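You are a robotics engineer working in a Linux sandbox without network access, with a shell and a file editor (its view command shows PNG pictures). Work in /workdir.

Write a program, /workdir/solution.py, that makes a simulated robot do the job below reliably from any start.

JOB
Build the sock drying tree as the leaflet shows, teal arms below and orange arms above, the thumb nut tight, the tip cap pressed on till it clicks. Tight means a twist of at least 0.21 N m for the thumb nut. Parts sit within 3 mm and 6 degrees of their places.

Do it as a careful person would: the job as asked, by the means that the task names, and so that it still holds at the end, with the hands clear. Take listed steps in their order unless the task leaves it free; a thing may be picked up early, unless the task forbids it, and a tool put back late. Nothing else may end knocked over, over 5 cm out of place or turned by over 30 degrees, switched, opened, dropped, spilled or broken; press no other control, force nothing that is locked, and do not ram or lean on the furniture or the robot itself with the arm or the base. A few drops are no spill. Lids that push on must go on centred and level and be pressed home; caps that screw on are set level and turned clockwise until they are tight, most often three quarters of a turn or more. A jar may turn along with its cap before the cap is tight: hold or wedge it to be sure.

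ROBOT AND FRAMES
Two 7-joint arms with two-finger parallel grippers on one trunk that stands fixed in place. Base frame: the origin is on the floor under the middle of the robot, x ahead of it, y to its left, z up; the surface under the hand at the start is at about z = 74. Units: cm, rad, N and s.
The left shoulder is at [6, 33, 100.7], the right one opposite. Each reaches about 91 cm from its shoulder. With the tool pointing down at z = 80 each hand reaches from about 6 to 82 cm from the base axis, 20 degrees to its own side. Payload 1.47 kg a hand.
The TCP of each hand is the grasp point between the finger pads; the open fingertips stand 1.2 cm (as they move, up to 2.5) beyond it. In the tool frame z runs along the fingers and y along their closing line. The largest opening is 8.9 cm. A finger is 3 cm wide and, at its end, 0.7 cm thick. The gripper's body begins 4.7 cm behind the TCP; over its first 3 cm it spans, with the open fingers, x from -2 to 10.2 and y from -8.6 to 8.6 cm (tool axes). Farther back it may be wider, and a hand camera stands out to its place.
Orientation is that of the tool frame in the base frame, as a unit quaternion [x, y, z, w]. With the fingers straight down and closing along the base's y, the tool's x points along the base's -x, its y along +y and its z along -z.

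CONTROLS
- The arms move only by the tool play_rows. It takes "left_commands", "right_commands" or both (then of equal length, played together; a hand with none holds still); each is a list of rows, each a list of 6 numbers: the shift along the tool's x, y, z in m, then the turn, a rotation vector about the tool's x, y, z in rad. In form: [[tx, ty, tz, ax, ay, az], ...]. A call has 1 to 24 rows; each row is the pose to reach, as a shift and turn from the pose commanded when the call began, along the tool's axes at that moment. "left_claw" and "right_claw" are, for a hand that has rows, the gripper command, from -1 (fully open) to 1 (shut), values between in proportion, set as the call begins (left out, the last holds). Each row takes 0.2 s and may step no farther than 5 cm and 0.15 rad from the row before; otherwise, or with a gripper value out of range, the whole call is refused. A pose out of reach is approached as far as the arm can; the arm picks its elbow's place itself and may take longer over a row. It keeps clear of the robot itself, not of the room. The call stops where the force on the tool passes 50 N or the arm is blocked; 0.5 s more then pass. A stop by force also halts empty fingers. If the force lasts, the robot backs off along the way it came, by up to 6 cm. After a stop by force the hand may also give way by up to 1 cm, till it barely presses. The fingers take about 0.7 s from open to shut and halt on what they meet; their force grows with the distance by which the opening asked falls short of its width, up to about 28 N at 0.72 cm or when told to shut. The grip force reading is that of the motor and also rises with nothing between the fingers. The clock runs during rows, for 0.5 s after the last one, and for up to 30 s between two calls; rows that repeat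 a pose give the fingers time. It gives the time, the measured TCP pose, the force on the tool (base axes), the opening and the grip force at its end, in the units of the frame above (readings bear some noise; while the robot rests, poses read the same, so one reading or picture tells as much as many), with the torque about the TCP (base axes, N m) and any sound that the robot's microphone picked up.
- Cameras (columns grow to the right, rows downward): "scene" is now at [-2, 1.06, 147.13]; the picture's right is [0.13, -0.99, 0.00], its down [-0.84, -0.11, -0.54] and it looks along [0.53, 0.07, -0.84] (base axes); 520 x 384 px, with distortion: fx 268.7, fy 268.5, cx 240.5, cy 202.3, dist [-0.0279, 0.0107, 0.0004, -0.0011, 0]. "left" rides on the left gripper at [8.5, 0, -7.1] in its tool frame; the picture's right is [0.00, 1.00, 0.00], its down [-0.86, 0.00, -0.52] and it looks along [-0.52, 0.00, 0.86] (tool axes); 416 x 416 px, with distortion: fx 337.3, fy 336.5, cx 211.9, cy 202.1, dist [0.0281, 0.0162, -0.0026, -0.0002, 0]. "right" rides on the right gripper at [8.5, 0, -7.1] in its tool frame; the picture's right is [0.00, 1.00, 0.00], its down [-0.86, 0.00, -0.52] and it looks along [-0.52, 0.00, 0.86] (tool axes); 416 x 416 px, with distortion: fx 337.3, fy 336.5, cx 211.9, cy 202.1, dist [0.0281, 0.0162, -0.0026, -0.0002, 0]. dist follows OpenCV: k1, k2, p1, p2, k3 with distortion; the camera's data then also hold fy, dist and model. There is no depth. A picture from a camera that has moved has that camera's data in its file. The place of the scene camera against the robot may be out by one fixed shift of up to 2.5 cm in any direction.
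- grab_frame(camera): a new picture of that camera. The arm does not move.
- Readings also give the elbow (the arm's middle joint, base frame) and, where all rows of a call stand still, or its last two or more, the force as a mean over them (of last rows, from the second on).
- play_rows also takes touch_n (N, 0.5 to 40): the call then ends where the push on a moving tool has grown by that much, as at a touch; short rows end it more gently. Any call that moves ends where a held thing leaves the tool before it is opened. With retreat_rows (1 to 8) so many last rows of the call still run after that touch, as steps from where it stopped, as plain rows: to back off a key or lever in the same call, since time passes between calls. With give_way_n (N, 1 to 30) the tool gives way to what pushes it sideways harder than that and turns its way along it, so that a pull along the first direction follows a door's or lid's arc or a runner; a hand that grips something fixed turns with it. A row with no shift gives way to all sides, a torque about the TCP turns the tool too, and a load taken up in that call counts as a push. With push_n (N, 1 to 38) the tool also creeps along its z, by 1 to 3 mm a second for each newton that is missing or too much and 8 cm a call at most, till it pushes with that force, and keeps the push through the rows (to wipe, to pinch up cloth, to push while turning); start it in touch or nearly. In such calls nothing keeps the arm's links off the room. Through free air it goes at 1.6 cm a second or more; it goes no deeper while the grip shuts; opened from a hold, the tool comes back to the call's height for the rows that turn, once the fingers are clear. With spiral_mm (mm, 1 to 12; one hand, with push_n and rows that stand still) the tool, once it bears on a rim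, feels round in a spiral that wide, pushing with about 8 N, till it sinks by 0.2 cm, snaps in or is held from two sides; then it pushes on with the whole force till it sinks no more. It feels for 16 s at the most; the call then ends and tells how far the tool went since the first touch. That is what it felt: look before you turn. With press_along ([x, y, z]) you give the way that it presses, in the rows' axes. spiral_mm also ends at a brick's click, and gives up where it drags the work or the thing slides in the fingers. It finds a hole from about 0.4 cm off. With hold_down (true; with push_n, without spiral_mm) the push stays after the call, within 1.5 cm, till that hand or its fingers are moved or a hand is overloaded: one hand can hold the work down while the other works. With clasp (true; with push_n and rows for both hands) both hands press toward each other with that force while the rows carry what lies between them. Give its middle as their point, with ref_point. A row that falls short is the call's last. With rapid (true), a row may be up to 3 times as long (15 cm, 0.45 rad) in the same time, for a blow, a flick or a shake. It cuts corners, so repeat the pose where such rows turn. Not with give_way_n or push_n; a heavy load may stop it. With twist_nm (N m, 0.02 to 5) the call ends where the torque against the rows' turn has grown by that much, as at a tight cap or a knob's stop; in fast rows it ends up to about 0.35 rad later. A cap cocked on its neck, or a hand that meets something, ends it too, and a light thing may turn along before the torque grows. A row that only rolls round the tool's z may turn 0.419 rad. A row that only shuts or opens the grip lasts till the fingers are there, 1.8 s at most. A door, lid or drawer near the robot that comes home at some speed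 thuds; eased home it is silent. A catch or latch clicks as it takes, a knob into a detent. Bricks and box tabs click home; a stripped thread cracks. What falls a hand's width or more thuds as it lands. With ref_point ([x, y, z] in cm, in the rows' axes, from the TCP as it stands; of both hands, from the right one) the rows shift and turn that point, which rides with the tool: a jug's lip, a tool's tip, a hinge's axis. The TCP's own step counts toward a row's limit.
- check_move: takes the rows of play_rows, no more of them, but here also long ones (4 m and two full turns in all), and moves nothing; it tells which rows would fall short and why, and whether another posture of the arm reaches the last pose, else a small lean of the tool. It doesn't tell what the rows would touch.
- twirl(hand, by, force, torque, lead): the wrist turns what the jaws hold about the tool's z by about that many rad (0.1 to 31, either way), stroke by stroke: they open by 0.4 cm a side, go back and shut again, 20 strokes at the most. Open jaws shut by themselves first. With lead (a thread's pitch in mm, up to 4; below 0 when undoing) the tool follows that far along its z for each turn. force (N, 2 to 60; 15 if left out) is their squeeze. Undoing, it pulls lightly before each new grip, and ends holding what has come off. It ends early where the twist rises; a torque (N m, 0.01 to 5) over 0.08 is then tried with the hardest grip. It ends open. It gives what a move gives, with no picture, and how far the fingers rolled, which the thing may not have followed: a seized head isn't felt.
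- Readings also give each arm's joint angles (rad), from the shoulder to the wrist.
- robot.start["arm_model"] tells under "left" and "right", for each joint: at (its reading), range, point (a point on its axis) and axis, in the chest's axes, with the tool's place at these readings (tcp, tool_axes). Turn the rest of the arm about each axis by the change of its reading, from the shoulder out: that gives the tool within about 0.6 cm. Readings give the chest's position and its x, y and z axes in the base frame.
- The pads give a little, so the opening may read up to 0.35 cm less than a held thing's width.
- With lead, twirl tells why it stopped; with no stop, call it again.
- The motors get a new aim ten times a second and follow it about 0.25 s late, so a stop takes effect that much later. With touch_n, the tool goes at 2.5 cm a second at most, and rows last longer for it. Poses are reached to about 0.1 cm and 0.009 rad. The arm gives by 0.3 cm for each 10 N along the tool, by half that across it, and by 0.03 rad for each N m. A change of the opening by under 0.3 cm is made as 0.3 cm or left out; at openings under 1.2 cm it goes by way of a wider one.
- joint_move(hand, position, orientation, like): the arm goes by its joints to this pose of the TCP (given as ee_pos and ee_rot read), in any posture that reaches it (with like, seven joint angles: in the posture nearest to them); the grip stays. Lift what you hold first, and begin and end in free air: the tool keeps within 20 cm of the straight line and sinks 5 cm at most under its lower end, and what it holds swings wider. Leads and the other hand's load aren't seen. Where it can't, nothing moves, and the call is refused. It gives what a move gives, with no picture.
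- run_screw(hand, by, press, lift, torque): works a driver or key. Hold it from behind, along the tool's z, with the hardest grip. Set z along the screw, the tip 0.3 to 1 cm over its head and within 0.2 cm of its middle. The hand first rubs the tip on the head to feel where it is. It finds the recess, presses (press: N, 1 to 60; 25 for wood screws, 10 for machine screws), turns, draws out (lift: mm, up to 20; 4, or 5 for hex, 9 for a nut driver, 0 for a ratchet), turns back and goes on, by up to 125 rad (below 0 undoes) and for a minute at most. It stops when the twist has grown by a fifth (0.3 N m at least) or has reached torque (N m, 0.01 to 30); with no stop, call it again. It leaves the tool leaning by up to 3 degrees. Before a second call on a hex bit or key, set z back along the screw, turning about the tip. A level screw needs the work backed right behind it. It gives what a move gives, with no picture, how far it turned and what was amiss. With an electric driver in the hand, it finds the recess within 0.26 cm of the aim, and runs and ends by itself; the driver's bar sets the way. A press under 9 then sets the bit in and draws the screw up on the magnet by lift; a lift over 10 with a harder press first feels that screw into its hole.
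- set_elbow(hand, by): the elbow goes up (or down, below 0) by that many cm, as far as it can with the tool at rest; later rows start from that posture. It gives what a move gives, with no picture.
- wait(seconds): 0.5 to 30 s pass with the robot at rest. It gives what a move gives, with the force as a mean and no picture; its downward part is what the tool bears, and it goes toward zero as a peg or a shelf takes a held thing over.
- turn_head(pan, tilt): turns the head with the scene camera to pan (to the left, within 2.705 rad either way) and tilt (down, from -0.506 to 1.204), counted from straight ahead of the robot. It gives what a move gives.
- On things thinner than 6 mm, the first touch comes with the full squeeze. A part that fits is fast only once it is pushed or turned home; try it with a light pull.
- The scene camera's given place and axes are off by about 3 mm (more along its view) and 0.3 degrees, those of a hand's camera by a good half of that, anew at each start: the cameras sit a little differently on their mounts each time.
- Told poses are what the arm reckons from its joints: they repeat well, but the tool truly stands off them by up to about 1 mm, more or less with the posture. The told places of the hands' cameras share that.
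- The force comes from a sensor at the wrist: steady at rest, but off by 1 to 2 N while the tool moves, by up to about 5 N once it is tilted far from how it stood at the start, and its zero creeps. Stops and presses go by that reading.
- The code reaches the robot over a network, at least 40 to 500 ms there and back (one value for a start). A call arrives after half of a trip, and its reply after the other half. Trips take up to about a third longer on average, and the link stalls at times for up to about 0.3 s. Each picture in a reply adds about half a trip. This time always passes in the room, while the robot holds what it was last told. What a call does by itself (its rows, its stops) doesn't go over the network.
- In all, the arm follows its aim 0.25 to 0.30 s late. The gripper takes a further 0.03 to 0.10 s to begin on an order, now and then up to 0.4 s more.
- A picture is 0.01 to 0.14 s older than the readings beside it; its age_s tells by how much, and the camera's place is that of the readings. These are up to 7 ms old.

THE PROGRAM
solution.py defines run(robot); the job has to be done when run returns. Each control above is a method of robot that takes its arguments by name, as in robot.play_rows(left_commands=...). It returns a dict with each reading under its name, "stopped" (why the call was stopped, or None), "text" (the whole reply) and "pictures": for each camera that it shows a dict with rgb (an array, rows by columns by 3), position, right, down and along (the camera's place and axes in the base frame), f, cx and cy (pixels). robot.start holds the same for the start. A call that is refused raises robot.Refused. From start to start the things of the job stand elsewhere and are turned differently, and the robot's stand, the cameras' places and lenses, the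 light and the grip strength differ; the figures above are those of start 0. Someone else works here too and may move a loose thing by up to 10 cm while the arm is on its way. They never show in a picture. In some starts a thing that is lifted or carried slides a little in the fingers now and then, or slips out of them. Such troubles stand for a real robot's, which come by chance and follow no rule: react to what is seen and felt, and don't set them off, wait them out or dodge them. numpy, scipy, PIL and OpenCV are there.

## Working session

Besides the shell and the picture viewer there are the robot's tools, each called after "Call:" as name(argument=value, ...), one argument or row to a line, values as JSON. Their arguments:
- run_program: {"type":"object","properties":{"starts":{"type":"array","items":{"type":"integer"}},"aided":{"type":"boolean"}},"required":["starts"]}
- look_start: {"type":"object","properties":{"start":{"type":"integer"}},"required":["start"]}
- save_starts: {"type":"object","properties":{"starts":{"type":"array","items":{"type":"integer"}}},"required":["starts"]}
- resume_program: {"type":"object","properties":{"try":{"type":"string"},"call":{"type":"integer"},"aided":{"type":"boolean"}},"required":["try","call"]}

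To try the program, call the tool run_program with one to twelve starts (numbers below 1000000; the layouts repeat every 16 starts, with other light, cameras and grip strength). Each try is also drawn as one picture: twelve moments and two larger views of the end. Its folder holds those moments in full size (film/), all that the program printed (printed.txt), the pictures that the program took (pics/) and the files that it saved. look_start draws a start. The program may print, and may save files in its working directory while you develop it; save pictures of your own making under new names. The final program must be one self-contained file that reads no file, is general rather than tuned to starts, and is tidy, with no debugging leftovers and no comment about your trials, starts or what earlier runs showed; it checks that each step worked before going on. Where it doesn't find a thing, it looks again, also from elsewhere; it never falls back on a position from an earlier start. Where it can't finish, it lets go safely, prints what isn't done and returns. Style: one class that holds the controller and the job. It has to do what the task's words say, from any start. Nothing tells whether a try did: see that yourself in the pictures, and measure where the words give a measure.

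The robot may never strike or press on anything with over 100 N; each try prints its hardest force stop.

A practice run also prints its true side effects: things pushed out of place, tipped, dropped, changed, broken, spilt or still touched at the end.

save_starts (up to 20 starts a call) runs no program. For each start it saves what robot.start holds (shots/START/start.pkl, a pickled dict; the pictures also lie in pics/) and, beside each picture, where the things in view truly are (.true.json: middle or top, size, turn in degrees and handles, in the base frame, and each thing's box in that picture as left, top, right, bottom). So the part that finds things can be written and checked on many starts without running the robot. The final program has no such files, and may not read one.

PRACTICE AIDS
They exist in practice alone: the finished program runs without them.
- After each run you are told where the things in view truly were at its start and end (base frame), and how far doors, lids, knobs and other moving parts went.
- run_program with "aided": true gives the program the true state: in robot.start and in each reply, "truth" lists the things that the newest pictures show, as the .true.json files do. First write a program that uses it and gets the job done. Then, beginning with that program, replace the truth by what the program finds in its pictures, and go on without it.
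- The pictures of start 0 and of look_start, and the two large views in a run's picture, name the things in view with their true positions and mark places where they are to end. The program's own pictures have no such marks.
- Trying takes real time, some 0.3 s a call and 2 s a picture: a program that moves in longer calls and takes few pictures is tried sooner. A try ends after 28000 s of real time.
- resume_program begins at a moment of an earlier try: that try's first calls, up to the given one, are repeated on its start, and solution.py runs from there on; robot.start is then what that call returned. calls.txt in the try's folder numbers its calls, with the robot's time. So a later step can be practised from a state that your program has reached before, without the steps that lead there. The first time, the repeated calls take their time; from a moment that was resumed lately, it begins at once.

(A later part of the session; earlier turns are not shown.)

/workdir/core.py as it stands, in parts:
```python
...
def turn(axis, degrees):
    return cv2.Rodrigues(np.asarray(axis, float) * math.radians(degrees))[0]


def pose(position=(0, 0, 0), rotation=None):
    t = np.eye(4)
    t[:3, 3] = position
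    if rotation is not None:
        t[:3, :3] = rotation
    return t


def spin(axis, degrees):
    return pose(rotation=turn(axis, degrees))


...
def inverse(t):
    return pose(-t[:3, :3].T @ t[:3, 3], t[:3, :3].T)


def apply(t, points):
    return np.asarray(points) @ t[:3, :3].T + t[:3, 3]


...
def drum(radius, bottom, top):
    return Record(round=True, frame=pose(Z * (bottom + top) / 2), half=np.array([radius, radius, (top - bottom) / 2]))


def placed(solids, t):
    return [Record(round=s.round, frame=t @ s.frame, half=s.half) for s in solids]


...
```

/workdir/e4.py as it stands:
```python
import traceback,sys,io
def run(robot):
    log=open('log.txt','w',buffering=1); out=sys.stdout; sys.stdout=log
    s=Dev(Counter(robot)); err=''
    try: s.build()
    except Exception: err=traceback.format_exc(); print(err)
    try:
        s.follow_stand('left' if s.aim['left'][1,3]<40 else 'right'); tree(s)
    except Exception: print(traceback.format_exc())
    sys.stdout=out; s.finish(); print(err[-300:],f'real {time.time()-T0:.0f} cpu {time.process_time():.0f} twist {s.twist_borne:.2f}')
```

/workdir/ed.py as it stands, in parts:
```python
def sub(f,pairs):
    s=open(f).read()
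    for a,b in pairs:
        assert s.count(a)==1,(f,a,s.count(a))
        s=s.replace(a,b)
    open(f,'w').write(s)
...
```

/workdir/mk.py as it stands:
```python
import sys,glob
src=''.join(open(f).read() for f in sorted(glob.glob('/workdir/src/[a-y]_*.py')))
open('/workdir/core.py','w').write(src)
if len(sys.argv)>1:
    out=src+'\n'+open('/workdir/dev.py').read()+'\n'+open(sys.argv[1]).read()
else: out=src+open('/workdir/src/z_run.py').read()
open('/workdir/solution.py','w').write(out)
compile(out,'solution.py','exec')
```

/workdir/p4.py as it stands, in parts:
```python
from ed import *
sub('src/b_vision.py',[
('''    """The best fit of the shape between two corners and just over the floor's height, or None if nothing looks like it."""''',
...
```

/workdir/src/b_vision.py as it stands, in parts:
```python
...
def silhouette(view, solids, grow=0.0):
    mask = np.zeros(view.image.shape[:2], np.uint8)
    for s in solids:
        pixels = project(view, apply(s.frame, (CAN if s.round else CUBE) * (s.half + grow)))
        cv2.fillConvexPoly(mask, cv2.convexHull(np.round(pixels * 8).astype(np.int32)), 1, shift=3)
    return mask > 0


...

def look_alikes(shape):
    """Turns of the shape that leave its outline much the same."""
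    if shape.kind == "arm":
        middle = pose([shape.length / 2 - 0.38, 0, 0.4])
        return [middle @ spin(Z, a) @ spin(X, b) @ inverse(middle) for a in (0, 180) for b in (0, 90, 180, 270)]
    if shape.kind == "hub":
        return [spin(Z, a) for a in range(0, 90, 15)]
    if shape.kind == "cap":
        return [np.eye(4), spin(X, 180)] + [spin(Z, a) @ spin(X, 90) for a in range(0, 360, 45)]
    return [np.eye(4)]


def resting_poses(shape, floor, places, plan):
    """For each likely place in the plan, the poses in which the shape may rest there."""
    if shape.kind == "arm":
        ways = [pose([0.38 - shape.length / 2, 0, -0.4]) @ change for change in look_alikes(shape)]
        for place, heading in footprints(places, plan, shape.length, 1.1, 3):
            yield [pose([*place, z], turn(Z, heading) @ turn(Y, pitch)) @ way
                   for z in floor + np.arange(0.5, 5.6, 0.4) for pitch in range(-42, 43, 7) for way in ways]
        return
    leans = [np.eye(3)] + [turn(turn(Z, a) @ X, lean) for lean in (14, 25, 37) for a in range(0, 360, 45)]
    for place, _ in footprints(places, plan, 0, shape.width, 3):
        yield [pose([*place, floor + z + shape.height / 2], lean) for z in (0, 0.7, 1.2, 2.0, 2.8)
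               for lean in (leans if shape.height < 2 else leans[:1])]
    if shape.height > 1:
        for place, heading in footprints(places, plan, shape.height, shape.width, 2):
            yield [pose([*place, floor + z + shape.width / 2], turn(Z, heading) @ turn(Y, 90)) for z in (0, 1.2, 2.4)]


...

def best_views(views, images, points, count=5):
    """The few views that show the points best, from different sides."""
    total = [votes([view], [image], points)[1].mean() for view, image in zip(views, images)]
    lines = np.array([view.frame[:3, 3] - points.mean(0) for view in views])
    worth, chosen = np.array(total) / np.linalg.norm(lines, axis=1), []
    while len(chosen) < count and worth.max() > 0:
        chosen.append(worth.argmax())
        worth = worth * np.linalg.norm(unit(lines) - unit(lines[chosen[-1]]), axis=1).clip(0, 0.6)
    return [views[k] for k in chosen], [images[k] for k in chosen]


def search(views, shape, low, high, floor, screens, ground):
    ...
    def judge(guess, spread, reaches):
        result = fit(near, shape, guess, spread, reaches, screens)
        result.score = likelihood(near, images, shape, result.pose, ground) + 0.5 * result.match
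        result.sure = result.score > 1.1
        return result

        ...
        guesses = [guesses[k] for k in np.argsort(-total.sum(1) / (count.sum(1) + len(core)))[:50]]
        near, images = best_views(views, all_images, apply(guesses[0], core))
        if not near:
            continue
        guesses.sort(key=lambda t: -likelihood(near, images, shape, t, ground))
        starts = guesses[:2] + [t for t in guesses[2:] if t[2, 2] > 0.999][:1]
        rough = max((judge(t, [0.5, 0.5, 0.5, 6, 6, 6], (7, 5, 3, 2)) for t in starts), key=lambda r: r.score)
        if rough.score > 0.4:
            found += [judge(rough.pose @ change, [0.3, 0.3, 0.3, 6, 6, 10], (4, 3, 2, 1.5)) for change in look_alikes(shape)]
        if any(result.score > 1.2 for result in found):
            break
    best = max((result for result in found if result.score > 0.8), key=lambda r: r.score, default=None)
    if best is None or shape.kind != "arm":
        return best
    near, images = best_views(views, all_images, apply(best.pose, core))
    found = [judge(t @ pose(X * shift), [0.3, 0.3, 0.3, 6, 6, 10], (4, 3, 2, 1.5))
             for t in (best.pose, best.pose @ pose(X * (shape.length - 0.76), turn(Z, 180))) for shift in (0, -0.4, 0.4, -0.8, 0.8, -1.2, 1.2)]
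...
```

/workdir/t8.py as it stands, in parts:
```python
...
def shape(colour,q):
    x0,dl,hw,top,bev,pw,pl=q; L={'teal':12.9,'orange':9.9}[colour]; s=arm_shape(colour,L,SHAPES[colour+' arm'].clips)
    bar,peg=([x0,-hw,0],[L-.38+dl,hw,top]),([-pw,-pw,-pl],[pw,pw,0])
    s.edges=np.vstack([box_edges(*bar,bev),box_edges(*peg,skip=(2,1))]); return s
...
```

```bash
cd /workdir; cat src/f_build.py
```

```text
    # ----------------------------------------------------------------- fitting

    def line_up(self, hand, part):
        """Holds the part over its way in, by what the cameras show; tells whether it does."""
        for measured in (False, True):
            over = pose(Z * 2) @ self.entry(part, self.stand @ part.seat)
            if not self.travel(hand, over @ inverse(part.grip)) or not self.holds(hand):
                return False
            if self.track_stand([self.check_grip(hand, from_side=part.shape.kind == "arm")]) or measured:
                break
            self.follow_stand(hand)
        seat = self.stand @ part.seat
        return self.holds(hand) and self.held_way(hand, [seat]) is not None and self.trim(hand, self.entry(part, seat) @ inverse(part.grip))

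    def sink(self, hand, caught, depth, pace):
        """Lowers the hand by depth, feeling for the hole if it stops about where the part should catch; tells whether it got down."""
        start, level, enough = self.aim[hand], self.tool(hand)[2, 3], max(caught, depth - 0.5)

        def sunk():
            return level - self.tool(hand)[2, 3]

        self.line(hand, pose(-Z * min(depth, caught + 0.2)) @ start, pace, touch_n=3)
        self.note("touch", caught=caught, depth=depth, first=sunk())
        if sunk() < 0.35:
            return False
        for attempt in range(3):
            if attempt:
                self.play(hand, [self.aim[hand]] * 2, push_n=2.5, spiral_mm=4, press_along=(-self.aim[hand][2, :3]).tolist())
                self.note("spiral", got=self.tool(hand)[:3, 3] - start[:3, 3], why=self.reply["stopped"])
            if self.holds(hand) and sunk() > caught:
                self.shift(hand, -Z * (depth - sunk()), 0.25, touch_n=6)
                self.note("sink", got=self.tool(hand)[:3, 3] - start[:3, 3], force=self.force(hand))
            if not self.holds(hand) or sunk() > min(enough, caught + 0.6):
                break
        return self.holds(hand) and sunk() > enough

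    def slide_in(self, hand, part, seat):
        """Lowers a part over the pole, or an arm's peg into its socket, as far as the hand can go."""
        travel = self.entry(part, seat)[2, 3] - seat[2, 3]
        if part.shape.kind == "arm":
            return self.sink(hand, 1.0, travel, 0.15)
        if part.shape.kind == "nut":
            return self.sink(hand, 1.6, travel - THREAD_LENGTH, 0.15)
        if part.shape.kind == "cap":
            return self.sink(hand, 1.2, travel - 0.15, 0.15)
        depth = self.lowest(self.aim[hand], hand_balls(self.gap(hand) + 0.5), self.world(hand), travel)
        return self.sink(hand, min(depth - 0.25, POLE_TOP - SHOULDER + 1.3), depth, 0.25)

    def confirm(self, hand, part):
        """Looks for the part at its seat, or higher up on the pole; tells whether it sits where it should."""
        self.set_gap(hand, WIDEST)
        views = [self.look(hand)]
        for heading in (90, 20, None):
            views[-1].load = placed(part.shape.solids, part.pose)
            self.track_stand(views[-1:])
            views[-1].load, seat = [], self.stand @ part.seat
            if part.shape.kind == "arm":
                guesses = [seat @ spin(Z, a) @ spin(Y, b) for a in (0, -3, 3, -6, 6) for b in (3, 0, 7, 12, -6)]
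                spread = [0.08, 0.08, 0.1, 1, 3, 3]
            else:
                guesses = [pose(Z * up) @ seat for up in np.arange(0, self.entry(part, seat)[2, 3] - seat[2, 3], 0.3)]
                spread = [0.06, 0.06, 0.3, 2, 2, 3]
            result = best_fit(views, part.shape, guesses, spread, self.screens(part))
            filled, _, _ = coverage(views, [evidence(view, part.shape.colour, []) for view in views], part.shape, result.pose)
            seen = result.match > 0.6 and result.count > 20 and filled > (0.5 if len(views) > 1 else 0.7)
            self.note("confirm", step=step_between(seat, result.pose), match=result.match, count=result.count, filled=filled)
            if seen and sits_at(result.pose, seat):
                part.pose = result.pose
                return True
            view = heading and self.view_of(hand, self.middle(part), 22, SIDE[hand] * heading, 45)
            views += [view] if view else []
        part.pose = result.pose if seen else None
        return False

    def install(self, hand, part, seat):
        """Brings the held part to its seat and lets go; tells whether it sits there."""
        part.seat = inverse(self.stand) @ seat
        tried = []
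        for _ in range(4):
            ready, seat = self.line_up(hand, part), self.stand @ part.seat
            if ready and self.slide_in(hand, part, seat):
                self.let_go(hand, seat)
                if part.shape.kind == "nut":
                    self.run_down(part, THREAD_LENGTH)
                return self.confirm(hand, part)
            if not self.holds(hand):
                return False
            if ready:
                self.shift(hand, Z * (self.entry(part, seat)[2, 3] - (self.aim[hand] @ part.grip)[2, 3]), 0.5)
                continue
            tried.append(seat)
            seat = self.held_way(hand, [t for t in self.seats(part) if all(apart(t, other)[1] > 20 for other in tried)])
            if seat is None:
                break
            part.seat = inverse(self.stand) @ seat
        if self.holds(hand):
            self.put_down(hand)
        return False

    def hands_by_nearness(self):
        return sorted(SIDE, key=lambda hand: np.linalg.norm(self.aim[hand][:3, 3] - self.stand[:3, 3]))

    def arms(self, colour):
        return [part for part in self.fitted() if part.name == colour + " arm"]

    def sideways(self, arms, lead=0.0):
        """How far the middle of each arm lies to the left of its seat, with the seats turned anticlockwise by lead degrees."""
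        return np.array([apply(inverse(self.stand @ spin(Z, lead) @ arm.seat), self.middle(arm))[1] for arm in arms])

    def measure_arms(self):
        """Measures the fitted arms from above, and gives those that aren't there any more.

        Once there are upper arms, the lower ones tell how far the foot has turned on the board.
        """
        hand, lower, upper, gone = self.hands_by_nearness()[0], self.arms("teal"), self.arms("orange"), []
        self.park(OTHER[hand])
        self.set_gap(hand, WIDEST)
        target = np.array([*self.stand[:2, 3], (upper or lower)[0].pose[2, 3]])
        views = [self.view_of(hand, target, 34, SIDE[hand] * heading, 18) for heading in (20, 110)]
        views = [view for view in views if view is not None]
        if not views or not self.track_stand(views):
            self.follow_stand(hand)
        for arm in upper + lower if views else []:
            guesses = [arm.pose @ spin(Z, a) for a in (0, -3, 3, -6, 6, -9, 9, -12)]
            result = best_fit(views, arm.shape, guesses, [0.1, 0.1, 0.1, 1, 3, 3], self.screens(arm))
            filled, seen, _ = coverage(views, [evidence(view, arm.shape.colour, []) for view in views], arm.shape, result.pose)
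            self.note("arm", match=result.match, filled=filled, step=step_between(self.stand @ arm.seat, result.pose))
            if result.match > 0.5:
                arm.pose = result.pose
            elif seen > 2 and filled < 0.5:
                gone.append(arm)
        if upper:
            radius = np.linalg.norm(self.middle(lower[0])[:2] - self.stand[:2, 3])
            self.stand = self.stand @ spin(Z, math.degrees(np.median(self.sideways(lower)) / radius))
            self.note("foot", heading=heading_of(self.stand))
        return gone

    def straighten(self, colour, lead):
        """Nips the arms of this colour until they point straight out, or lead degrees anticlockwise of that; gives those that are gone."""
        arms = self.arms(colour)
        for tries_left in range(6, -1, -1):
            gone = [arm for arm in self.measure_arms() if arm.shape.colour == colour]
            errors = self.sideways(arms, lead)
            self.note("sides", errors=errors)
            if gone or not tries_left or abs(errors.mean()) < 0.09 and np.abs(errors).max() < 0.17:
                return gone
            worst = np.abs(errors).argmax()
            self.nip(arms[worst], self.stand @ spin(Z, lead) @ arms[worst].seat, abs(errors[worst]))

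    def nip(self, arm, seat, error):
        """Turns a fitted arm, which lies so far to one side, into line with its seat by shutting the fingers on it."""
        arm.pose = seat @ spin(Y, math.degrees(step_between(seat, arm.pose)[4]))
        plan = self.plan(arm, [seat])
        if plan is not None:
            plan.gap += 2 * error
            self.park(OTHER[plan.hand])
            self.set_gap(plan.hand, plan.gap)
            tool = arm.pose @ plan.grasp.tool
            if self.travel(plan.hand, tool @ pose(-Z * 5)) and self.close_on(plan.hand, tool, plan):
                self.set_gap(plan.hand, plan.gap)
                self.back_off(plan.hand)
            else:
                arm.misses.append((plan.hand, tool))
            self.set_gap(plan.hand, WIDEST)

    def reach_top(self, level, gap):
        """Takes a hand, pointing straight down with this opening, to this height on the pole's axis; gives that hand."""
        options = [pose([*self.stand[:2, 3], level], turn(Z, heading) @ DOWN) for heading in range(0, 360, 30)]
        for hand in self.hands_by_nearness():
            self.park(OTHER[hand])
            self.set_gap(hand, gap)
            postures = [self.easy_posture(hand, pose(Z * 3) @ t) for t in options]
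            for _, k in sorted((strain(q), k) for k, q in enumerate(postures) if q is not None):
                if self.travel(hand, pose(Z * 3) @ options[k]) and self.trim(hand, options[k]):
                    return hand
        raise RuntimeError("the top of the pole is out of reach")

    def wrist_room(self, hand):
        """How far the wrist may roll anticlockwise and clockwise."""
        joints = self.joints(hand)
        tool, _, axes = self.forward(hand, joints)
        angle = joints[6] * np.sign(axes[6] @ tool[:3, 2])
        return -2.6 - angle, 2.6 - angle

    def twist(self, hand):
        return self.reply[hand + "_wrist_torque"][2]

    def reach_nut(self, nut, above=0.0):
        """Sets a hand's open fingers round the nut, which is so far above its seat; gives that hand."""
        return self.reach_top((self.stand @ nut.seat)[2, 3] + above + fingertip(nut.shape.width) - 0.35, NUT_GAP)

    def run_down(self, nut, above):
        """Turns the nut, which sits on its thread so far above its seat, down until it is snug."""
        hand = self.reach_nut(nut, above)
        end = self.aim[hand][2, 3] - above
        for _ in range(14):
            self.roll(hand, self.wrist_room(hand)[0])
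            self.set_gap(hand, 0)
            left = max(0, self.aim[hand][2, 3] - end)
            self.roll(hand, self.wrist_room(hand)[1], min(THREAD_PITCH, left), twist_nm=0.1)
            snug = self.reply["stopped"] and left < 0.3
            self.note("stroke", left=left, twist=self.twist(hand), force=self.force(hand), why=self.reply["stopped"])
            self.set_gap(hand, NUT_GAP)
            if snug:
                break
        self.back_off(hand)

    def turn_tight(self, nut):
        """Turns the snug nut slowly until it bears more than the twist asked for."""
        hand = self.reach_nut(nut)
        for attempt in range(8):
            self.roll(hand, self.wrist_room(hand)[0] + 1 + 0.25 * attempt)
            self.set_gap(hand, 0)
            self.send(hand, [[0, 0, 0, 0, 0, 0.08 * k] for k in range(1, 22)], twist_nm=TIGHT + 0.04)
            self.note("turned", why=self.reply["stopped"])
            self.set_gap(hand, NUT_GAP)
            self.twist_borne = self.try_twist(hand)
            self.set_gap(hand, NUT_GAP)
            if self.twist_borne > TIGHT + 0.035:
                break
        self.back_off(hand)

    def slacken(self, nut):
        hand = self.reach_nut(nut)
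        self.roll(hand, self.wrist_room(hand)[0] + 2.6)
        self.set_gap(hand, 0)
        self.send(hand, [[0, 0, 0, 0, 0, -0.08 * k] for k in range(1, 10)])
        self.twist_borne = 0.0
        self.set_gap(hand, NUT_GAP)
        self.back_off(hand)

    def tighten(self, nut):
        """Tightens the snug nut. It takes the upper arms along, so they are set straight first and measured afterwards."""
        for tries_left in range(2, -1, -1):
            self.straighten("orange", LATE_DRAG)
            self.turn_tight(nut)
            self.measure_arms()
            self.note("final sides", errors=self.sideways(self.arms("orange")), lower=self.sideways(self.arms("teal")))
            if not tries_left or np.abs(self.sideways(self.arms("orange"))).max() < 0.24:
                return
            self.slacken(nut)

    def try_twist(self, hand):
        """Grips and turns little by little; gives the most twist that the nut bore."""
        zero, twists = self.twist(hand), [0.0]
        self.set_gap(hand, 0)
        while len(twists) < 10 and max(twists) < TIGHT + 0.06:
            self.roll(hand, 0.06)
            twists.append(self.twist(hand) - zero)
        self.note("twists", twists=twists, zero=zero)
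        return max(twists)

    def press_home(self, cap):
        """Presses the cap, which sits on the stud, with shut fingertips until it clicks; tells whether it is still there."""
        hand = self.reach_top((self.stand @ cap.seat)[2, 3] + cap.shape.height / 2 + fingertip(0) + 0.9, 0)
        self.shift(hand, -Z * 1.5, 0.15, touch_n=3)
        for force in (12, 20, 28, 38, 38):
            if self.clicks == 0:
                self.play(hand, [self.aim[hand]] * 8, push_n=force, give_way_n=2)
                self.note("push", force=self.force(hand), at=self.tool(hand)[:3, 3], clicks=self.clicks)
        self.play(hand, [self.aim[hand]] * 8, push_n=1, give_way_n=2)
        self.shift(hand, Z * 4, 1.0)
        return self.confirm(hand, cap)

    # --------------------------------------------------------------------- job

    def choose(self, name):
        """The loose part of this name to take next: first one that is caught in the tree, then one on its side, which needs the most room there."""
        def known():
            return [part for part in self.loose() if part.name == name and part.pose is not None]

        if self.missing() or not known():
            self.look_again()
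        return min(known(), default=None, key=lambda part: (self.middle(part)[2] < BOARD_TOP + 9, len(part.misses) // 2, abs(part.pose[2, 2]) > 0.7,
                                                           np.linalg.norm(self.middle(part) - self.stand[:3, 3])))

    def make_room(self, part):
        """Moves aside a loose part that lies next to this one."""
        middle = self.middle(part)
        others = [other for other in self.loose() if other is not part and other.pose is not None]
        for other in sorted(others, key=lambda other: np.linalg.norm(self.middle(other) - middle))[:2]:
            views = other.pose is not None and np.linalg.norm(self.middle(other) - middle) < 12 and self.inspect(other)
            if views and self.set_aside(other, views):
                return

    def clear_shadow(self):
        """Moves the parts that would lie under the lower arms out to where a hand can get at them."""
        arms = stack([solid for a in (0, 90) for solid in placed([block([-14.5, -0.5, -5], [14.5, 0.5, 10])], self.stand @ spin(Z, a))])
        for part in self.loose():
            if part.name != "teal arm" and part.pose is not None and clearance(np.array([[*self.middle(part), 2.0]]), arms) < 4:
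                views = self.inspect(part)
                if views:
                    self.set_aside(part, views)

    def in_place(self, part):
        """Tells whether a part that counts as loose sits at a seat after all. A nut on its thread is turned down first."""
        if part.seat is None:
            return False
        seat = self.stand @ part.seat
        above = part.pose[2, 3] - seat[2, 3]
        if part.shape.kind == "nut" and self.on_pole(part.pose) and above < THREAD_LENGTH + 0.3:
            self.run_down(part, max(0, above))
            return self.confirm(self.hands_by_nearness()[0], part)
        return any(sits_at(part.pose, t) for t in self.seats(part) if apart(t, seat)[0] < 1)

    def add(self, name):
        """Puts a part of this name in its place in the tree."""
        for _ in range(14):
            part = self.choose(name)
            views = part and self.inspect(part)
            if views and (self.in_place(part) or (plan := self.fetch(part, views)) and self.install(plan.hand, part, plan.seat)):
                part.fitted = True
                return part
        raise RuntimeError(f"the {name} could not be fitted")

    def add_cap(self):
        cap, self.clicks = self.parts[-1], 0
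        for _ in range(3):
            if not cap.fitted:
                self.add(cap.name)
            cap.fitted = self.press_home(cap)
            if cap.fitted and self.clicks:
                return

    def add_arms(self, colour, lead):
        """Fills the four sockets of a hub with the arms of its colour."""
        for _ in range(4):
            while len(self.arms(colour)) < 4:
                self.add(colour + " arm")
            gone = self.straighten(colour, lead)
            if not gone:
                return
            for arm in gone:
                arm.fitted, arm.pose = False, None
        raise RuntimeError(f"the {colour} arms do not stay in their hub")

    def build(self):
        self.survey()
        self.add("long spacer")
        self.add("teal hub")
        self.clear_shadow()
        self.add_arms("teal", 0)
        self.add("lock disc")
        self.add("short spacer")
        self.add("orange hub")
        self.add_arms("orange", EARLY_DRAG + LATE_DRAG)
        self.add("lock disc")
        self.tighten(self.add("thumb nut"))
        self.add_cap()

    def finish(self):
        """Lets go of anything still held, takes the hands away and tells what isn't done."""
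        for hand in SIDE:
            if self.holds(hand):
                self.put_down(hand)
        for hand in SIDE:
            self.park(hand)
        undone = STEPS[len(self.fitted()):]
        if self.twist_borne < TIGHT:
            undone.append("tightening the thumb nut")
        if "tip cap" not in undone and not self.clicks:
            undone.append("clicking the tip cap home")
        print("Not done: " + ", ".join(undone) if undone else "The tree is built.")

    def note(self, tag, **values):
        pass
```

```bash
cd /workdir; cp -r src src_bak6; cat t40.py; cat t30.py; cat ed.py; cat lg.sh; cat data.py; ls runs | tail -30; df -h . | tail -1
```

```text
# close-up pairs of small parts: run search, compare with truth
from data import *
import sys,os
def truth_pose(t):
    n=t['name']
    if 'clip' in n:
        so=SHAPES['teal arm' if 'teal' in n else 'orange arm']
        return placed(so.solids if t['tilt']<45 else [block([-.4,-1.9,-1.5],[so.length-.3,1.9,-.4])],pose(t['centre'],turn(Z,t['yaw']))@pose([-(so.length/2-.31),0,.94]))
    for k,so in SHAPES.items():
        if k in n: return placed(so.solids,pose(t['centre'],turn(Z,t['yaw'])@turn(X,90 if 45<t['tilt']<135 else 0)))
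    return []
if not os.path.exists('small.pk'):
  out=[]
  for d in sorted(glob.glob('runs/029_*')+glob.glob('runs/03[1-9]_*')):
    prev=None; board=None
    for f in sorted(glob.glob(d+'/*.pkl')):
        p=pickle.load(open(f,'rb'))
        if p['hand'] is None or p.get('held') or p.get('white') is None or p.get('stand') is None: prev=None; continue
        if board is None: board=p['stand']
        eye=p['frame'][:3,3]; aims=[p['frame'][:3,:3]@turn(X,a)@Z for a in(-8,8)]; hit=None
        for t in p['truth']:
            if any(k in t['name'] for k in('thumb nut','tip cap','lock disc','spacer','hub')):
                c=np.array(t['centre']); r=np.linalg.norm(c-eye)
                if c[2]<81 and 17<r<29 and min(np.linalg.norm(np.cross(c-eye,a)) for a in aims)<1.6: hit=t
        if hit and prev and np.linalg.norm(np.subtract(hit['centre'],prev[1]['centre']))<.3:
            out.append((prev[0],f,hit,board)); prev=None
        else: prev=hit and (f,hit)
  pickle.dump(out,open('small.pk','wb'))
def cases(name):
  for a,b,t,board in pickle.load(open('small.pk','rb')):
    if name not in t['name']: continue
    vs=[loadview(a),loadview(b)]
    for v in vs: sort_colours(v,v.saved['white'])
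    sh=[s for k,s in SHAPES.items() if k in t['name']][0]
    things=placed(STAND.solids,vs[0].saved['stand']); seen=[t['centre']]
    for o in vs[0].truth+vs[1].truth:
        if all(np.linalg.norm(np.subtract(o['centre'],c))>.5 for c in seen): things+=truth_pose(o); seen.append(o['centre'])
    yield a,t,vs,sh,things[0 if sh.colour in('grey','white') else 1:],stack(placed(board_solids(),board)+things)
if __name__=='__main__':
  ims=[];E=[]
  for a,t,vs,sh,scr,g in cases(sys.argv[1]):
    c=np.array(t['centre']); r=search(vs,sh,c[:2]-9,c[:2]+9,TABLE_TOP,scr,g)
    if r is None: print('none',a,t['centre']); continue
    P=settled(sh,r.pose); d=P[:3,3]-c; tl=math.degrees(math.acos(np.clip(P[2,2],-1,1))); tt=t['tilt'] if sh.kind=='cap' else min(t['tilt'],180-t['tilt']); E.append([*d,tl-tt,r.score])
    if np.abs(d).max()>.22 or abs(tl-tt)>9:
        print(a[5:],t['centre'],t['tilt'],d,round(tl),round(r.score,2),round(r.match,2))
        if len(ims)<40: ims+=[overlay(v,[(sh,P)],sc=float(sys.argv[2]),pad=10) for v in vs]
  print(len(E),np.mean(E,0),np.std(E,0)); ims and sheet(ims,W=2000)
from data import *
import sys,time
def state(run,k):
    _,d=pickle.load(open(f'runs/{run}/state_{k}.pk','rb')); s=SockTree.__new__(SockTree); s.__dict__.update(d)
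    for p in s.parts: p.shape=SHAPES[p.name]
    return s
def put(s,h,t,gap=None,q=None):
    q=s.easy_posture(h,t) if q is None else q
    s.aim[h]=t; s.reply[h+'_joint angles']=q; s.reply[h+'_ee_pos']=t[:3,3]; s.reply[h+'_ee_rot']=Rotation.from_matrix(t[:3,:3]).as_quat()
    if gap is not None: s.reply[h+'_finger_gap']=gap
def home(h): return pose([40, SIDE[h] * 42, 112], turn(Z, SIDE[h] * 60) @ DOWN)
if __name__=='__main__':
    s=state('029_start45',5)
    p=pickle.load(open(sorted(glob.glob('runs/029_start45/*.pkl'))[85],'rb'))
    T=[t for t in p['truth'] if 'teal clip' in t['name'] and t['centre'][2]<82][0]; print(T)
    part=[p for p in s.loose() if p.name=='teal arm'][0]; sh=part.shape
    part.pose=pose(T['centre'],turn(Z,T['yaw']))@pose([-(sh.length/2-.31),0,.94]); part.misses=[]
    print(s.middle(part),s.stand[:3,3])
    for h in SIDE: put(s,h,home(h),WIDEST)
    pl=s.plan(part,s.rests(part,s.middle(part)),rough=True); h=pl.hand
    tool=part.pose@pl.grasp.tool; print(h,tool)
    s.reply[h+'_finger_gap']=pl.gap
    W=s.world(h)
    print([round(clearance(moved(s.load_balls(h),tool@pose(-Z*b)),W),2) for b in range(0,24,2)])
    print('route in',next(s.routes(h,s.aim[h],s.joints(h),tool@pose(-Z*5)),None) is not None)
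    goal=tool@pose(-Z*5); print('easy',s.easy_posture(h,goal),'from home',s.solve(h,goal,s.joints(h)),'home',s.joints(h))
    print(np.array(s.model[h]['range']))
    for z in (100,110): print(s.solve(h,pose(Z*(z-86))@goal,s.joints(h)),s.easy_posture(h,pose(Z*(z-86))@goal))
    for roll in (50,-50):
        stage=pose(Z*max(0,112-goal[2,3]))@goal@spin(Z,roll); q=s.easy_posture(h,stage); t=time.time()
        print(roll,q,q is not None and any(s.routes(h,stage,q,goal)),any(s.routes(h,s.aim[h],s.joints(h),stage)),time.time()-t)
    put(s,h,tool,1.0); L=s.headroom(h,part); print("lift",L); put(s,h,pose(Z*L)@tool,1.0); s.take(part,pl)
    print('held clearance',[round(clearance(moved(s.load_balls(h),pose(Z*b)@tool),s.world(h)),2) for b in range(0,24,2)])
    rest=s.held_way(h,s.rests(part,s.aim[h][:3,3])); print(rest)
    t=time.time(); print('out',any(s.routes(h,s.aim[h],s.joints(h),pose(Z*4)@rest@inverse(part.grip))),time.time()-t)
def sub(f,pairs):
    s=open(f).read()
    for a,b in pairs:
        assert s.count(a)==1,(f,a,s.count(a))
        s=s.replace(a,b)
    open(f,'w').write(s)
def method(f,name,new):
    """replace a whole method (or append after another with name '+after')"""
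    import re
    s=open(f).read(); add=name.startswith('+'); name=name.lstrip('+')
    m=re.search(r'^    def '+name+r'\(.*?(?=^    def |^    # ---|\Z)',s,re.S|re.M); assert m,name
    new=new.strip('\n')+'\n'; last=m.end()==len(s)
    body=(m.group(0).rstrip('\n')+'\n\n' if add else '')+(new if new.strip() else '')
    if body and not last: body+='\n'
    open(f,'w').write(s[:m.start()]+body+s[m.end():])
#!/bin/bash
# unusual lines of a run's log
grep -v "^ST\|stand match=0.[6-9]\|stand match=1\|confirm step\|^    \|grip views=. match=0.[6-9]\|grip views=. match=1\| sink got\| touch caught\|stroke left\| arm match=0.[5-9]\| arm match=1\|heard: thud\|twirl why=st rose\|^   [a-z]* [a-z]* .*\] .* [0-9]*$\| push force\|heard: snap\|follow match=0.[6-9]" runs/$1/log.txt | sed 's/why=.*//' | cut -c1-${2:-140}
from core import *
import pickle,glob,json
np.set_printoptions(suppress=True,precision=2,linewidth=220)
def loadview(f):
    p=pickle.load(open(f,'rb')); v=make_view(p); v.frame=p['frame']; v.hand=p['hand']; v.fingers=p["fingers"]; v.load=[]; v.tool=p['tool']; v.truth=p['truth']; v.name=f; v.rgb=p['rgb']; v.saved=p
    return v
def survey(n):
    d=sorted(glob.glob(f'runs/*_start{n}'))[0]; cal=pickle.load(open(d+'/cal.pk','rb'))
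    vs=[loadview(f) for f in sorted(glob.glob(d+'/*.pkl'))]
    for v in vs:
        if v.hand: v.frame=v.told@cal['err'][v.hand]
    return vs,cal,json.load(open(f'shots/{n%16}/pics/000_scene.true.json'))['things']
def sheet(ims,f='v/a.png',W=1600):
    rows=[];cur=[];w=0
    for i in ims:
        if w+i.shape[1]>W and cur: rows.append(cur);cur=[];w=0
        cur.append(i);w+=i.shape[1]
    rows.append(cur); out=[]
    for r in rows:
        H=max(i.shape[0] for i in r); out.append(np.hstack([np.pad(i,((0,H-i.shape[0]),(0,0),(0,0))) for i in r]))
    W=max(a.shape[1] for a in out)
    cv2.imwrite(f,np.vstack([np.pad(a,((0,0),(0,W-a.shape[1]),(0,0))) for a in out]))
def overlay(view,items,sc=3,pad=15,crop=True,gamma=.75):
    px=[expected_edges(view,s,t,()).pixels for s,t in items]; allp=np.vstack(px) if px else np.zeros((0,2))
    H,W=view.image.shape[:2]
    if crop and len(allp): lo=np.clip(allp.min(0)-pad,0,[W,H]).astype(int);hi=np.clip(allp.max(0)+pad,0,[W,H]).astype(int)
    else: lo=np.array([0,0]);hi=np.array([W,H])
    im=(255*(view.rgb[lo[1]:hi[1],lo[0]:hi[0],::-1]/255)**gamma).astype(np.uint8)
    im=cv2.resize(im,None,fx=sc,fy=sc,interpolation=cv2.INTER_CUBIC)
    for q in allp:
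        c=(q-lo+0.5)*sc-0.5; cv2.circle(im,(int(c[0]*16),int(c[1]*16)),10,(0,0,255),-1,cv2.LINE_AA,4)
    return np.ascontiguousarray(im[::-1,::-1]) if view.hand else im
027_start24
027_start28
028_start20
029_start34
029_start36
029_start37
029_start38
029_start40
029_start41
029_start42
029_start43
029_start44
029_start45
029_start46
029_start47
030_start34
030_start37
030_start38
031_start38
031_start41
031_start45
031_start47
032_start49
032_start54
032_start55
032_start56
032_start58
032_start59
032_start60
032_start61
/dev/vda        252G  4.9G   77G   6% /
```

```bash
cd /workdir; ls -d src_bak6; time python3 t40.py cap 2.6 2>&1 | tail -30
```

```text
src_bak6
031_start38/237_left.pkl [21.5, 22.2, 75.0] 90 [-0.12  0.1  -0.02] 57 1.18 0.77
031_start38/258_left.pkl [21.5, 22.2, 75.0] 90 [-0.12  0.1  -0.01] 54 1.16 0.75
031_start38/264_left.pkl [21.5, 22.2, 75.0] 90 [ 0.27 -0.04  0.01] 81 1.14 0.74
031_start38/266_left.pkl [21.5, 22.2, 75.0] 90 [-0.04  0.04  0.14] 11 1.22 0.72
031_start38/268_left.pkl [21.5, 22.2, 75.0] 90 [-0.03  0.02  0.19] 10 1.21 0.7
032_start49/133_right.pkl [39.8, -8.7, 76.2] 0 [-0.36  0.31 -0.74] 4 0.94 0.72
032_start49/136_right.pkl [39.8, -8.7, 76.2] 0 [-0.47  0.2  -0.82] 8 0.96 0.87
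032_start54/130_left.pkl [21.5, 22.2, 75.0] 90 [ 0.3  -0.   -0.05] 82 1.08 0.67
032_start54/149_left.pkl [31.8, 20.7, 76.2] 90 [-0.12 -0.06  0.46] 7 1.27 0.73
032_start58/123_left.pkl [28.4, 10.5, 76.2] 0 [ 0.06 -0.01  0.32] 4 1.32 0.81
032_start60/035_right.pkl [39.6, -5.3, 76.2] 0 [-0.11  0.19 -0.35] 2 1.17 0.81
032_start61/051_right.pkl [44.7, -22.6, 76.2] 0 [0.01 0.01 0.25] 1 1.31 0.87
66 [-0.03  0.02  0.07 -4.49  1.26] [ 0.11  0.07  0.19 17.79  0.11]
real	0m42.067s
user	0m37.503s
sys	0m0.614s
```

View /workdir/v/a.png

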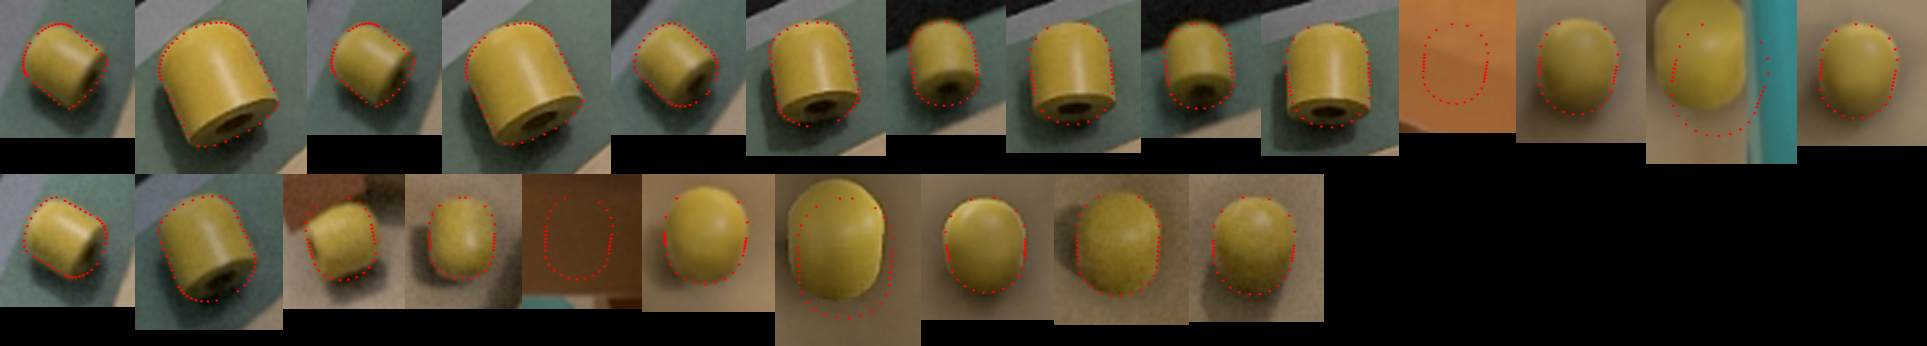

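```bash
cd /workdir; cat > /tmp/p1.py <<'E'
from ed import *
sub('src/b_vision.py',[
('''def look_alikes(shape):
    """Turns of the shape that leave its outline much the same."""
    if shape.kind == "arm":
        middle = pose([shape.length / 2 - 0.38, 0, 0.4])
        return [middle @ spin(Z, a) @ spin(X, b) @ inverse(middle) for a in (0, 180) for b in (0, 90, 180, 270)]
    if shape.kind == "hub":
        return [spin(Z, a) for a in range(0, 90, 15)]
    if shape.kind == "cap":
        return [np.eye(4), spin(X, 180)] + [spin(Z, a) @ spin(X, 90) for a in range(0, 360, 45)]
    return [np.eye(4)]
''','''def look_alikes(shape, t):
    """Poses in which the shape has much the same outline as at pose t."""
    if shape.kind == "arm":
        middle = pose([shape.length / 2 - 0.38, 0, 0.4])
        return [t @ middle @ spin(Z, a) @ spin(X, b) @ inverse(middle) for a in (0, 180) for b in (0, 90, 180, 270)]
    if shape.kind == "hub":
        return [t @ spin(Z, a) for a in range(0, 90, 15)]
    if shape.kind == "cap":
        return [t] + [pose(t[:3, 3], turn(Z, a) @ turn(X, b)) for a, b in [(0, 0), (0, 180), *itertools.product(range(0, 360, 20), [90])]]
    return [t]
'''),
('ways = [pose([0.38 - shape.length / 2, 0, -0.4]) @ change for change in look_alikes(shape)]','ways = look_alikes(shape, pose([0.38 - shape.length / 2, 0, -0.4]))'),
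('found += [judge(rough.pose @ change, [0.3, 0.3, 0.3, 6, 6, 10], (4, 3, 2, 1.5)) for change in look_alikes(shape)]','found += [judge(t, [0.3, 0.3, 0.3, 6, 6, 10], (4, 3, 2, 1.5)) for t in look_alikes(shape, rough.pose)]'),
])
E
PYTHONPATH=. python3 /tmp/p1.py; python3 mk.py e4.py
sed -i 's/round(r.score,2),round(r.match,2))/round(r.score,2),round(r.match,2),r.error[:3])/; s/E.append(\[\*d,tl-tt,r.score\])/E.append([*d,tl-tt,r.score,r.match,np.linalg.norm(r.error[:3])])/' t40.py
time python3 t40.py cap 2.6 2>&1 | tail -30
```

```text
031_start38/231_left.pkl [21.5, 22.2, 75.0] 90 [ 0.27 -0.05  0.02] 83 1.13 0.72 [0.07 0.03 0.04]
031_start38/275_left.pkl [27.2, 28.3, 76.2] 90 [-0.17  0.24 -0.16] 99 1.23 0.73 [0.04 0.09 0.02]
031_start41/136_right.pkl [37.7, -13.5, 76.2] 180 [-0.08 -0.    0.68] 1 1.26 0.89 [0.02 0.02 0.05]
031_start41/140_right.pkl [37.7, -13.5, 76.2] 180 [-0.07  0.01  0.66] 1 1.25 0.85 [0.02 0.02 0.05]
031_start41/142_right.pkl [37.7, -13.5, 76.2] 180 [-0.06  0.02  0.66] 2 1.27 0.87 [0.02 0.02 0.05]
031_start41/148_right.pkl [37.7, -13.5, 76.2] 180 [-0.06  0.    0.68] 2 1.27 0.85 [0.02 0.02 0.05]
031_start41/152_right.pkl [37.7, -13.5, 76.2] 180 [-0.25  0.27  0.01] 6 0.83 0.83 [0.07 0.09 0.2 ]
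032_start49/133_right.pkl [39.8, -8.7, 76.2] 0 [-0.34  0.3  -0.68] 5 0.99 0.79 [0.08 0.08 0.19]
032_start49/136_right.pkl [39.8, -8.7, 76.2] 0 [-0.44  0.19 -0.79] 8 0.97 0.87 [0.11 0.06 0.2 ]
032_start54/149_left.pkl [31.8, 20.7, 76.2] 90 [-0.12 -0.06  0.46] 7 1.27 0.73 [0.03 0.03 0.06]
032_start58/123_left.pkl [28.4, 10.5, 76.2] 0 [ 0.06 -0.01  0.32] 4 1.32 0.81 [0.08 0.03 0.21]
032_start60/035_right.pkl [39.6, -5.3, 76.2] 0 [-0.11  0.19 -0.35] 2 1.17 0.81 [0.07 0.05 0.19]
032_start61/051_right.pkl [44.7, -22.6, 76.2] 0 [0.01 0.01 0.25] 1 1.31 0.87 [0.02 0.02 0.05]
66 [ -0.04   0.03   0.1  -14.25   1.26   0.86   0.09] [ 0.1   0.08  0.23 47.96  0.11  0.07  0.05]
real	1m2.879s
user	1m1.382s
sys	0m0.388s
```

View /workdir/v/a.png

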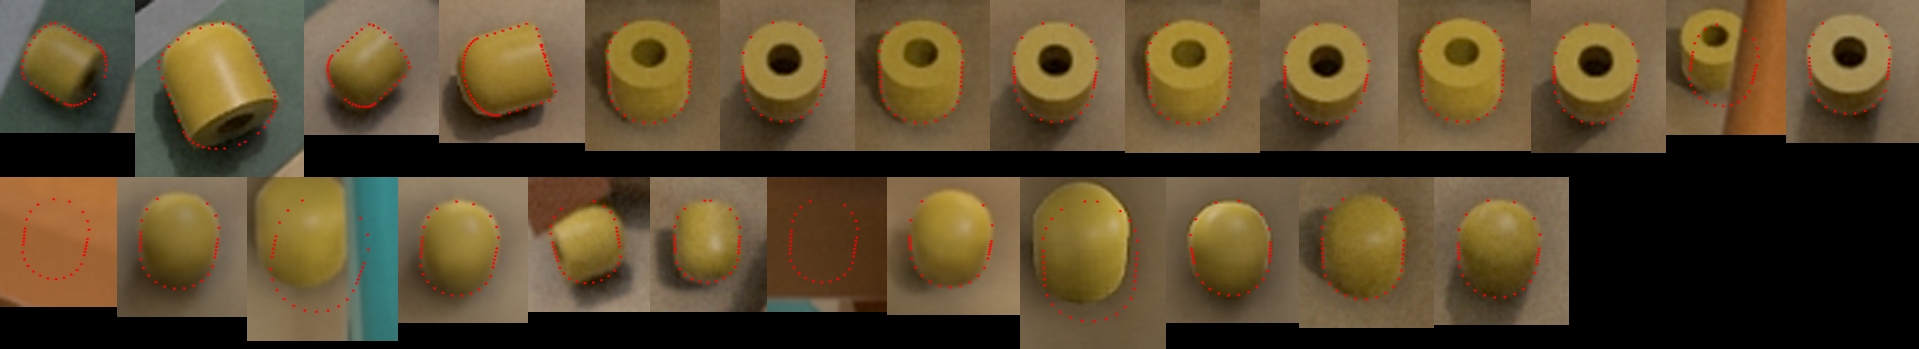

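```bash
cd /workdir; cat > /tmp/p1.py <<'E'
from ed import *
sub('src/b_vision.py',[
('''        return [t] + [pose(t[:3, 3], turn(Z, a) @ turn(X, b)) for a, b in [(0, 0), (0, 180), *itertools.product(range(0, 360, 20), [90])]]
''','''        turns = [(0, 0), (0, 180), *((a, 90) for a in range(0, 360, 30))]
        return [t] + [pose(apply(t, -Z * 0.33), turn(Z, a) @ turn(X, b)) @ pose(Z * 0.33) for a, b in turns]
'''),
('''def best_views(''','''def hole_shows(view, t):
    """Above 0 if the view shows a dark spot where a cap at pose t has its hole, below 0 if it shows one elsewhere on it."""
    eye, light = apply(inverse(t), view.frame[:3, 3]), view.image[..., 0]
    size = math.ceil(1.2 * view.focus[0] / np.linalg.norm(eye))
    dark = light < 0.72 * cv2.morphologyEx(light, cv2.MORPH_CLOSE, cv2.getStructuringElement(cv2.MORPH_ELLIPSE, (size, size)))
    dark &= silhouette(view, placed([drum(0.7, -1.05, 0.7)], t))
    hole = silhouette(view, placed([drum(0.5, -1.1, -1.0)], t)) & (eye[2] < -1)
    return ((dark & hole).sum() - (dark & ~hole).sum()) / size ** 2


def best_views('''),
('''        result.sure = result.score > 1.1
''','''        result.sure = result.score > 1.1 and result.error[:3].max() < 0.13
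        if shape.kind == "cap":
            result.score += 0.5 * np.mean([hole_shows(view, result.pose) for view in near])
'''),
])
E
PYTHONPATH=. python3 /tmp/p1.py; python3 mk.py e4.py
time python3 t40.py cap 2.6 2>&1 | tail -30
```

```text
031_start38/231_left.pkl [21.5, 22.2, 75.0] 90 [-0.27  0.2  -0.17] 108 1.07 0.6 [0.08 0.04 0.02]
031_start38/237_left.pkl [21.5, 22.2, 75.0] 90 [ 0.24 -0.01 -0.03] 87 1.01 0.67 [0.03 0.08 0.04]
031_start38/258_left.pkl [21.5, 22.2, 75.0] 90 [-0.23  0.15 -0.23] 5 1.03 0.6 [0.03 0.04 0.11]
031_start38/260_left.pkl [21.5, 22.2, 75.0] 90 [-0.27  0.21 -0.33] 82 1.03 0.63 [0.08 0.03 0.02]
031_start38/262_left.pkl [21.5, 22.2, 75.0] 90 [-0.24  0.22 -0.26] 88 1.05 0.45 [0.03 0.08 0.03]
031_start38/264_left.pkl [21.5, 22.2, 75.0] 90 [-0.11  0.06  0.01] 4 1.02 0.56 [0.05 0.04 0.11]
031_start38/266_left.pkl [21.5, 22.2, 75.0] 90 [-0.39  0.19 -0.33] 81 1.19 0.6 [0.11 0.02 0.04]
031_start38/268_left.pkl [21.5, 22.2, 75.0] 90 [-0.33  0.13 -0.31] 86 1.22 0.6 [0.02 0.11 0.05]
031_start38/271_left.pkl [21.5, 22.5, 75.0] 90 [-0.26  0.28 -0.3 ] 65 1.05 0.62 [0.12 0.04 0.02]
none runs/031_start41/132_right.pkl [37.7, -13.5, 76.2]
031_start41/152_right.pkl [37.7, -13.5, 76.2] 180 [-0.22  0.17 -0.3 ] 177 0.91 0.88 [0.04 0.07 0.14]
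032_start49/133_right.pkl [39.8, -8.7, 76.2] 0 [-0.29  0.21 -0.48] 86 1.04 0.56 [0.03 0.17 0.07]
032_start49/136_right.pkl [39.8, -8.7, 76.2] 0 [-0.31  0.14 -0.46] 5 1.09 0.79 [0.1  0.06 0.19]
032_start54/130_left.pkl [21.5, 22.2, 75.0] 90 [-0.2   0.21 -0.22] 109 0.98 0.53 [0.09 0.04 0.02]
032_start54/149_left.pkl [31.8, 20.7, 76.2] 90 [-0.12 -0.06  0.46] 7 1.27 0.73 [0.03 0.03 0.06]
032_start58/123_left.pkl [28.4, 10.5, 76.2] 0 [ 0.06 -0.01  0.32] 4 1.32 0.81 [0.08 0.03 0.21]
032_start61/051_right.pkl [44.7, -22.6, 76.2] 0 [0.01 0.01 0.25] 1 1.31 0.87 [0.02 0.02 0.05]
65 [-0.06  0.03  0.04 -2.38  1.28  0.83  0.08] [ 0.12  0.08  0.18 21.57  0.13  0.13  0.05]
real	1m6.703s
user	1m5.697s
sys	0m0.445s
```

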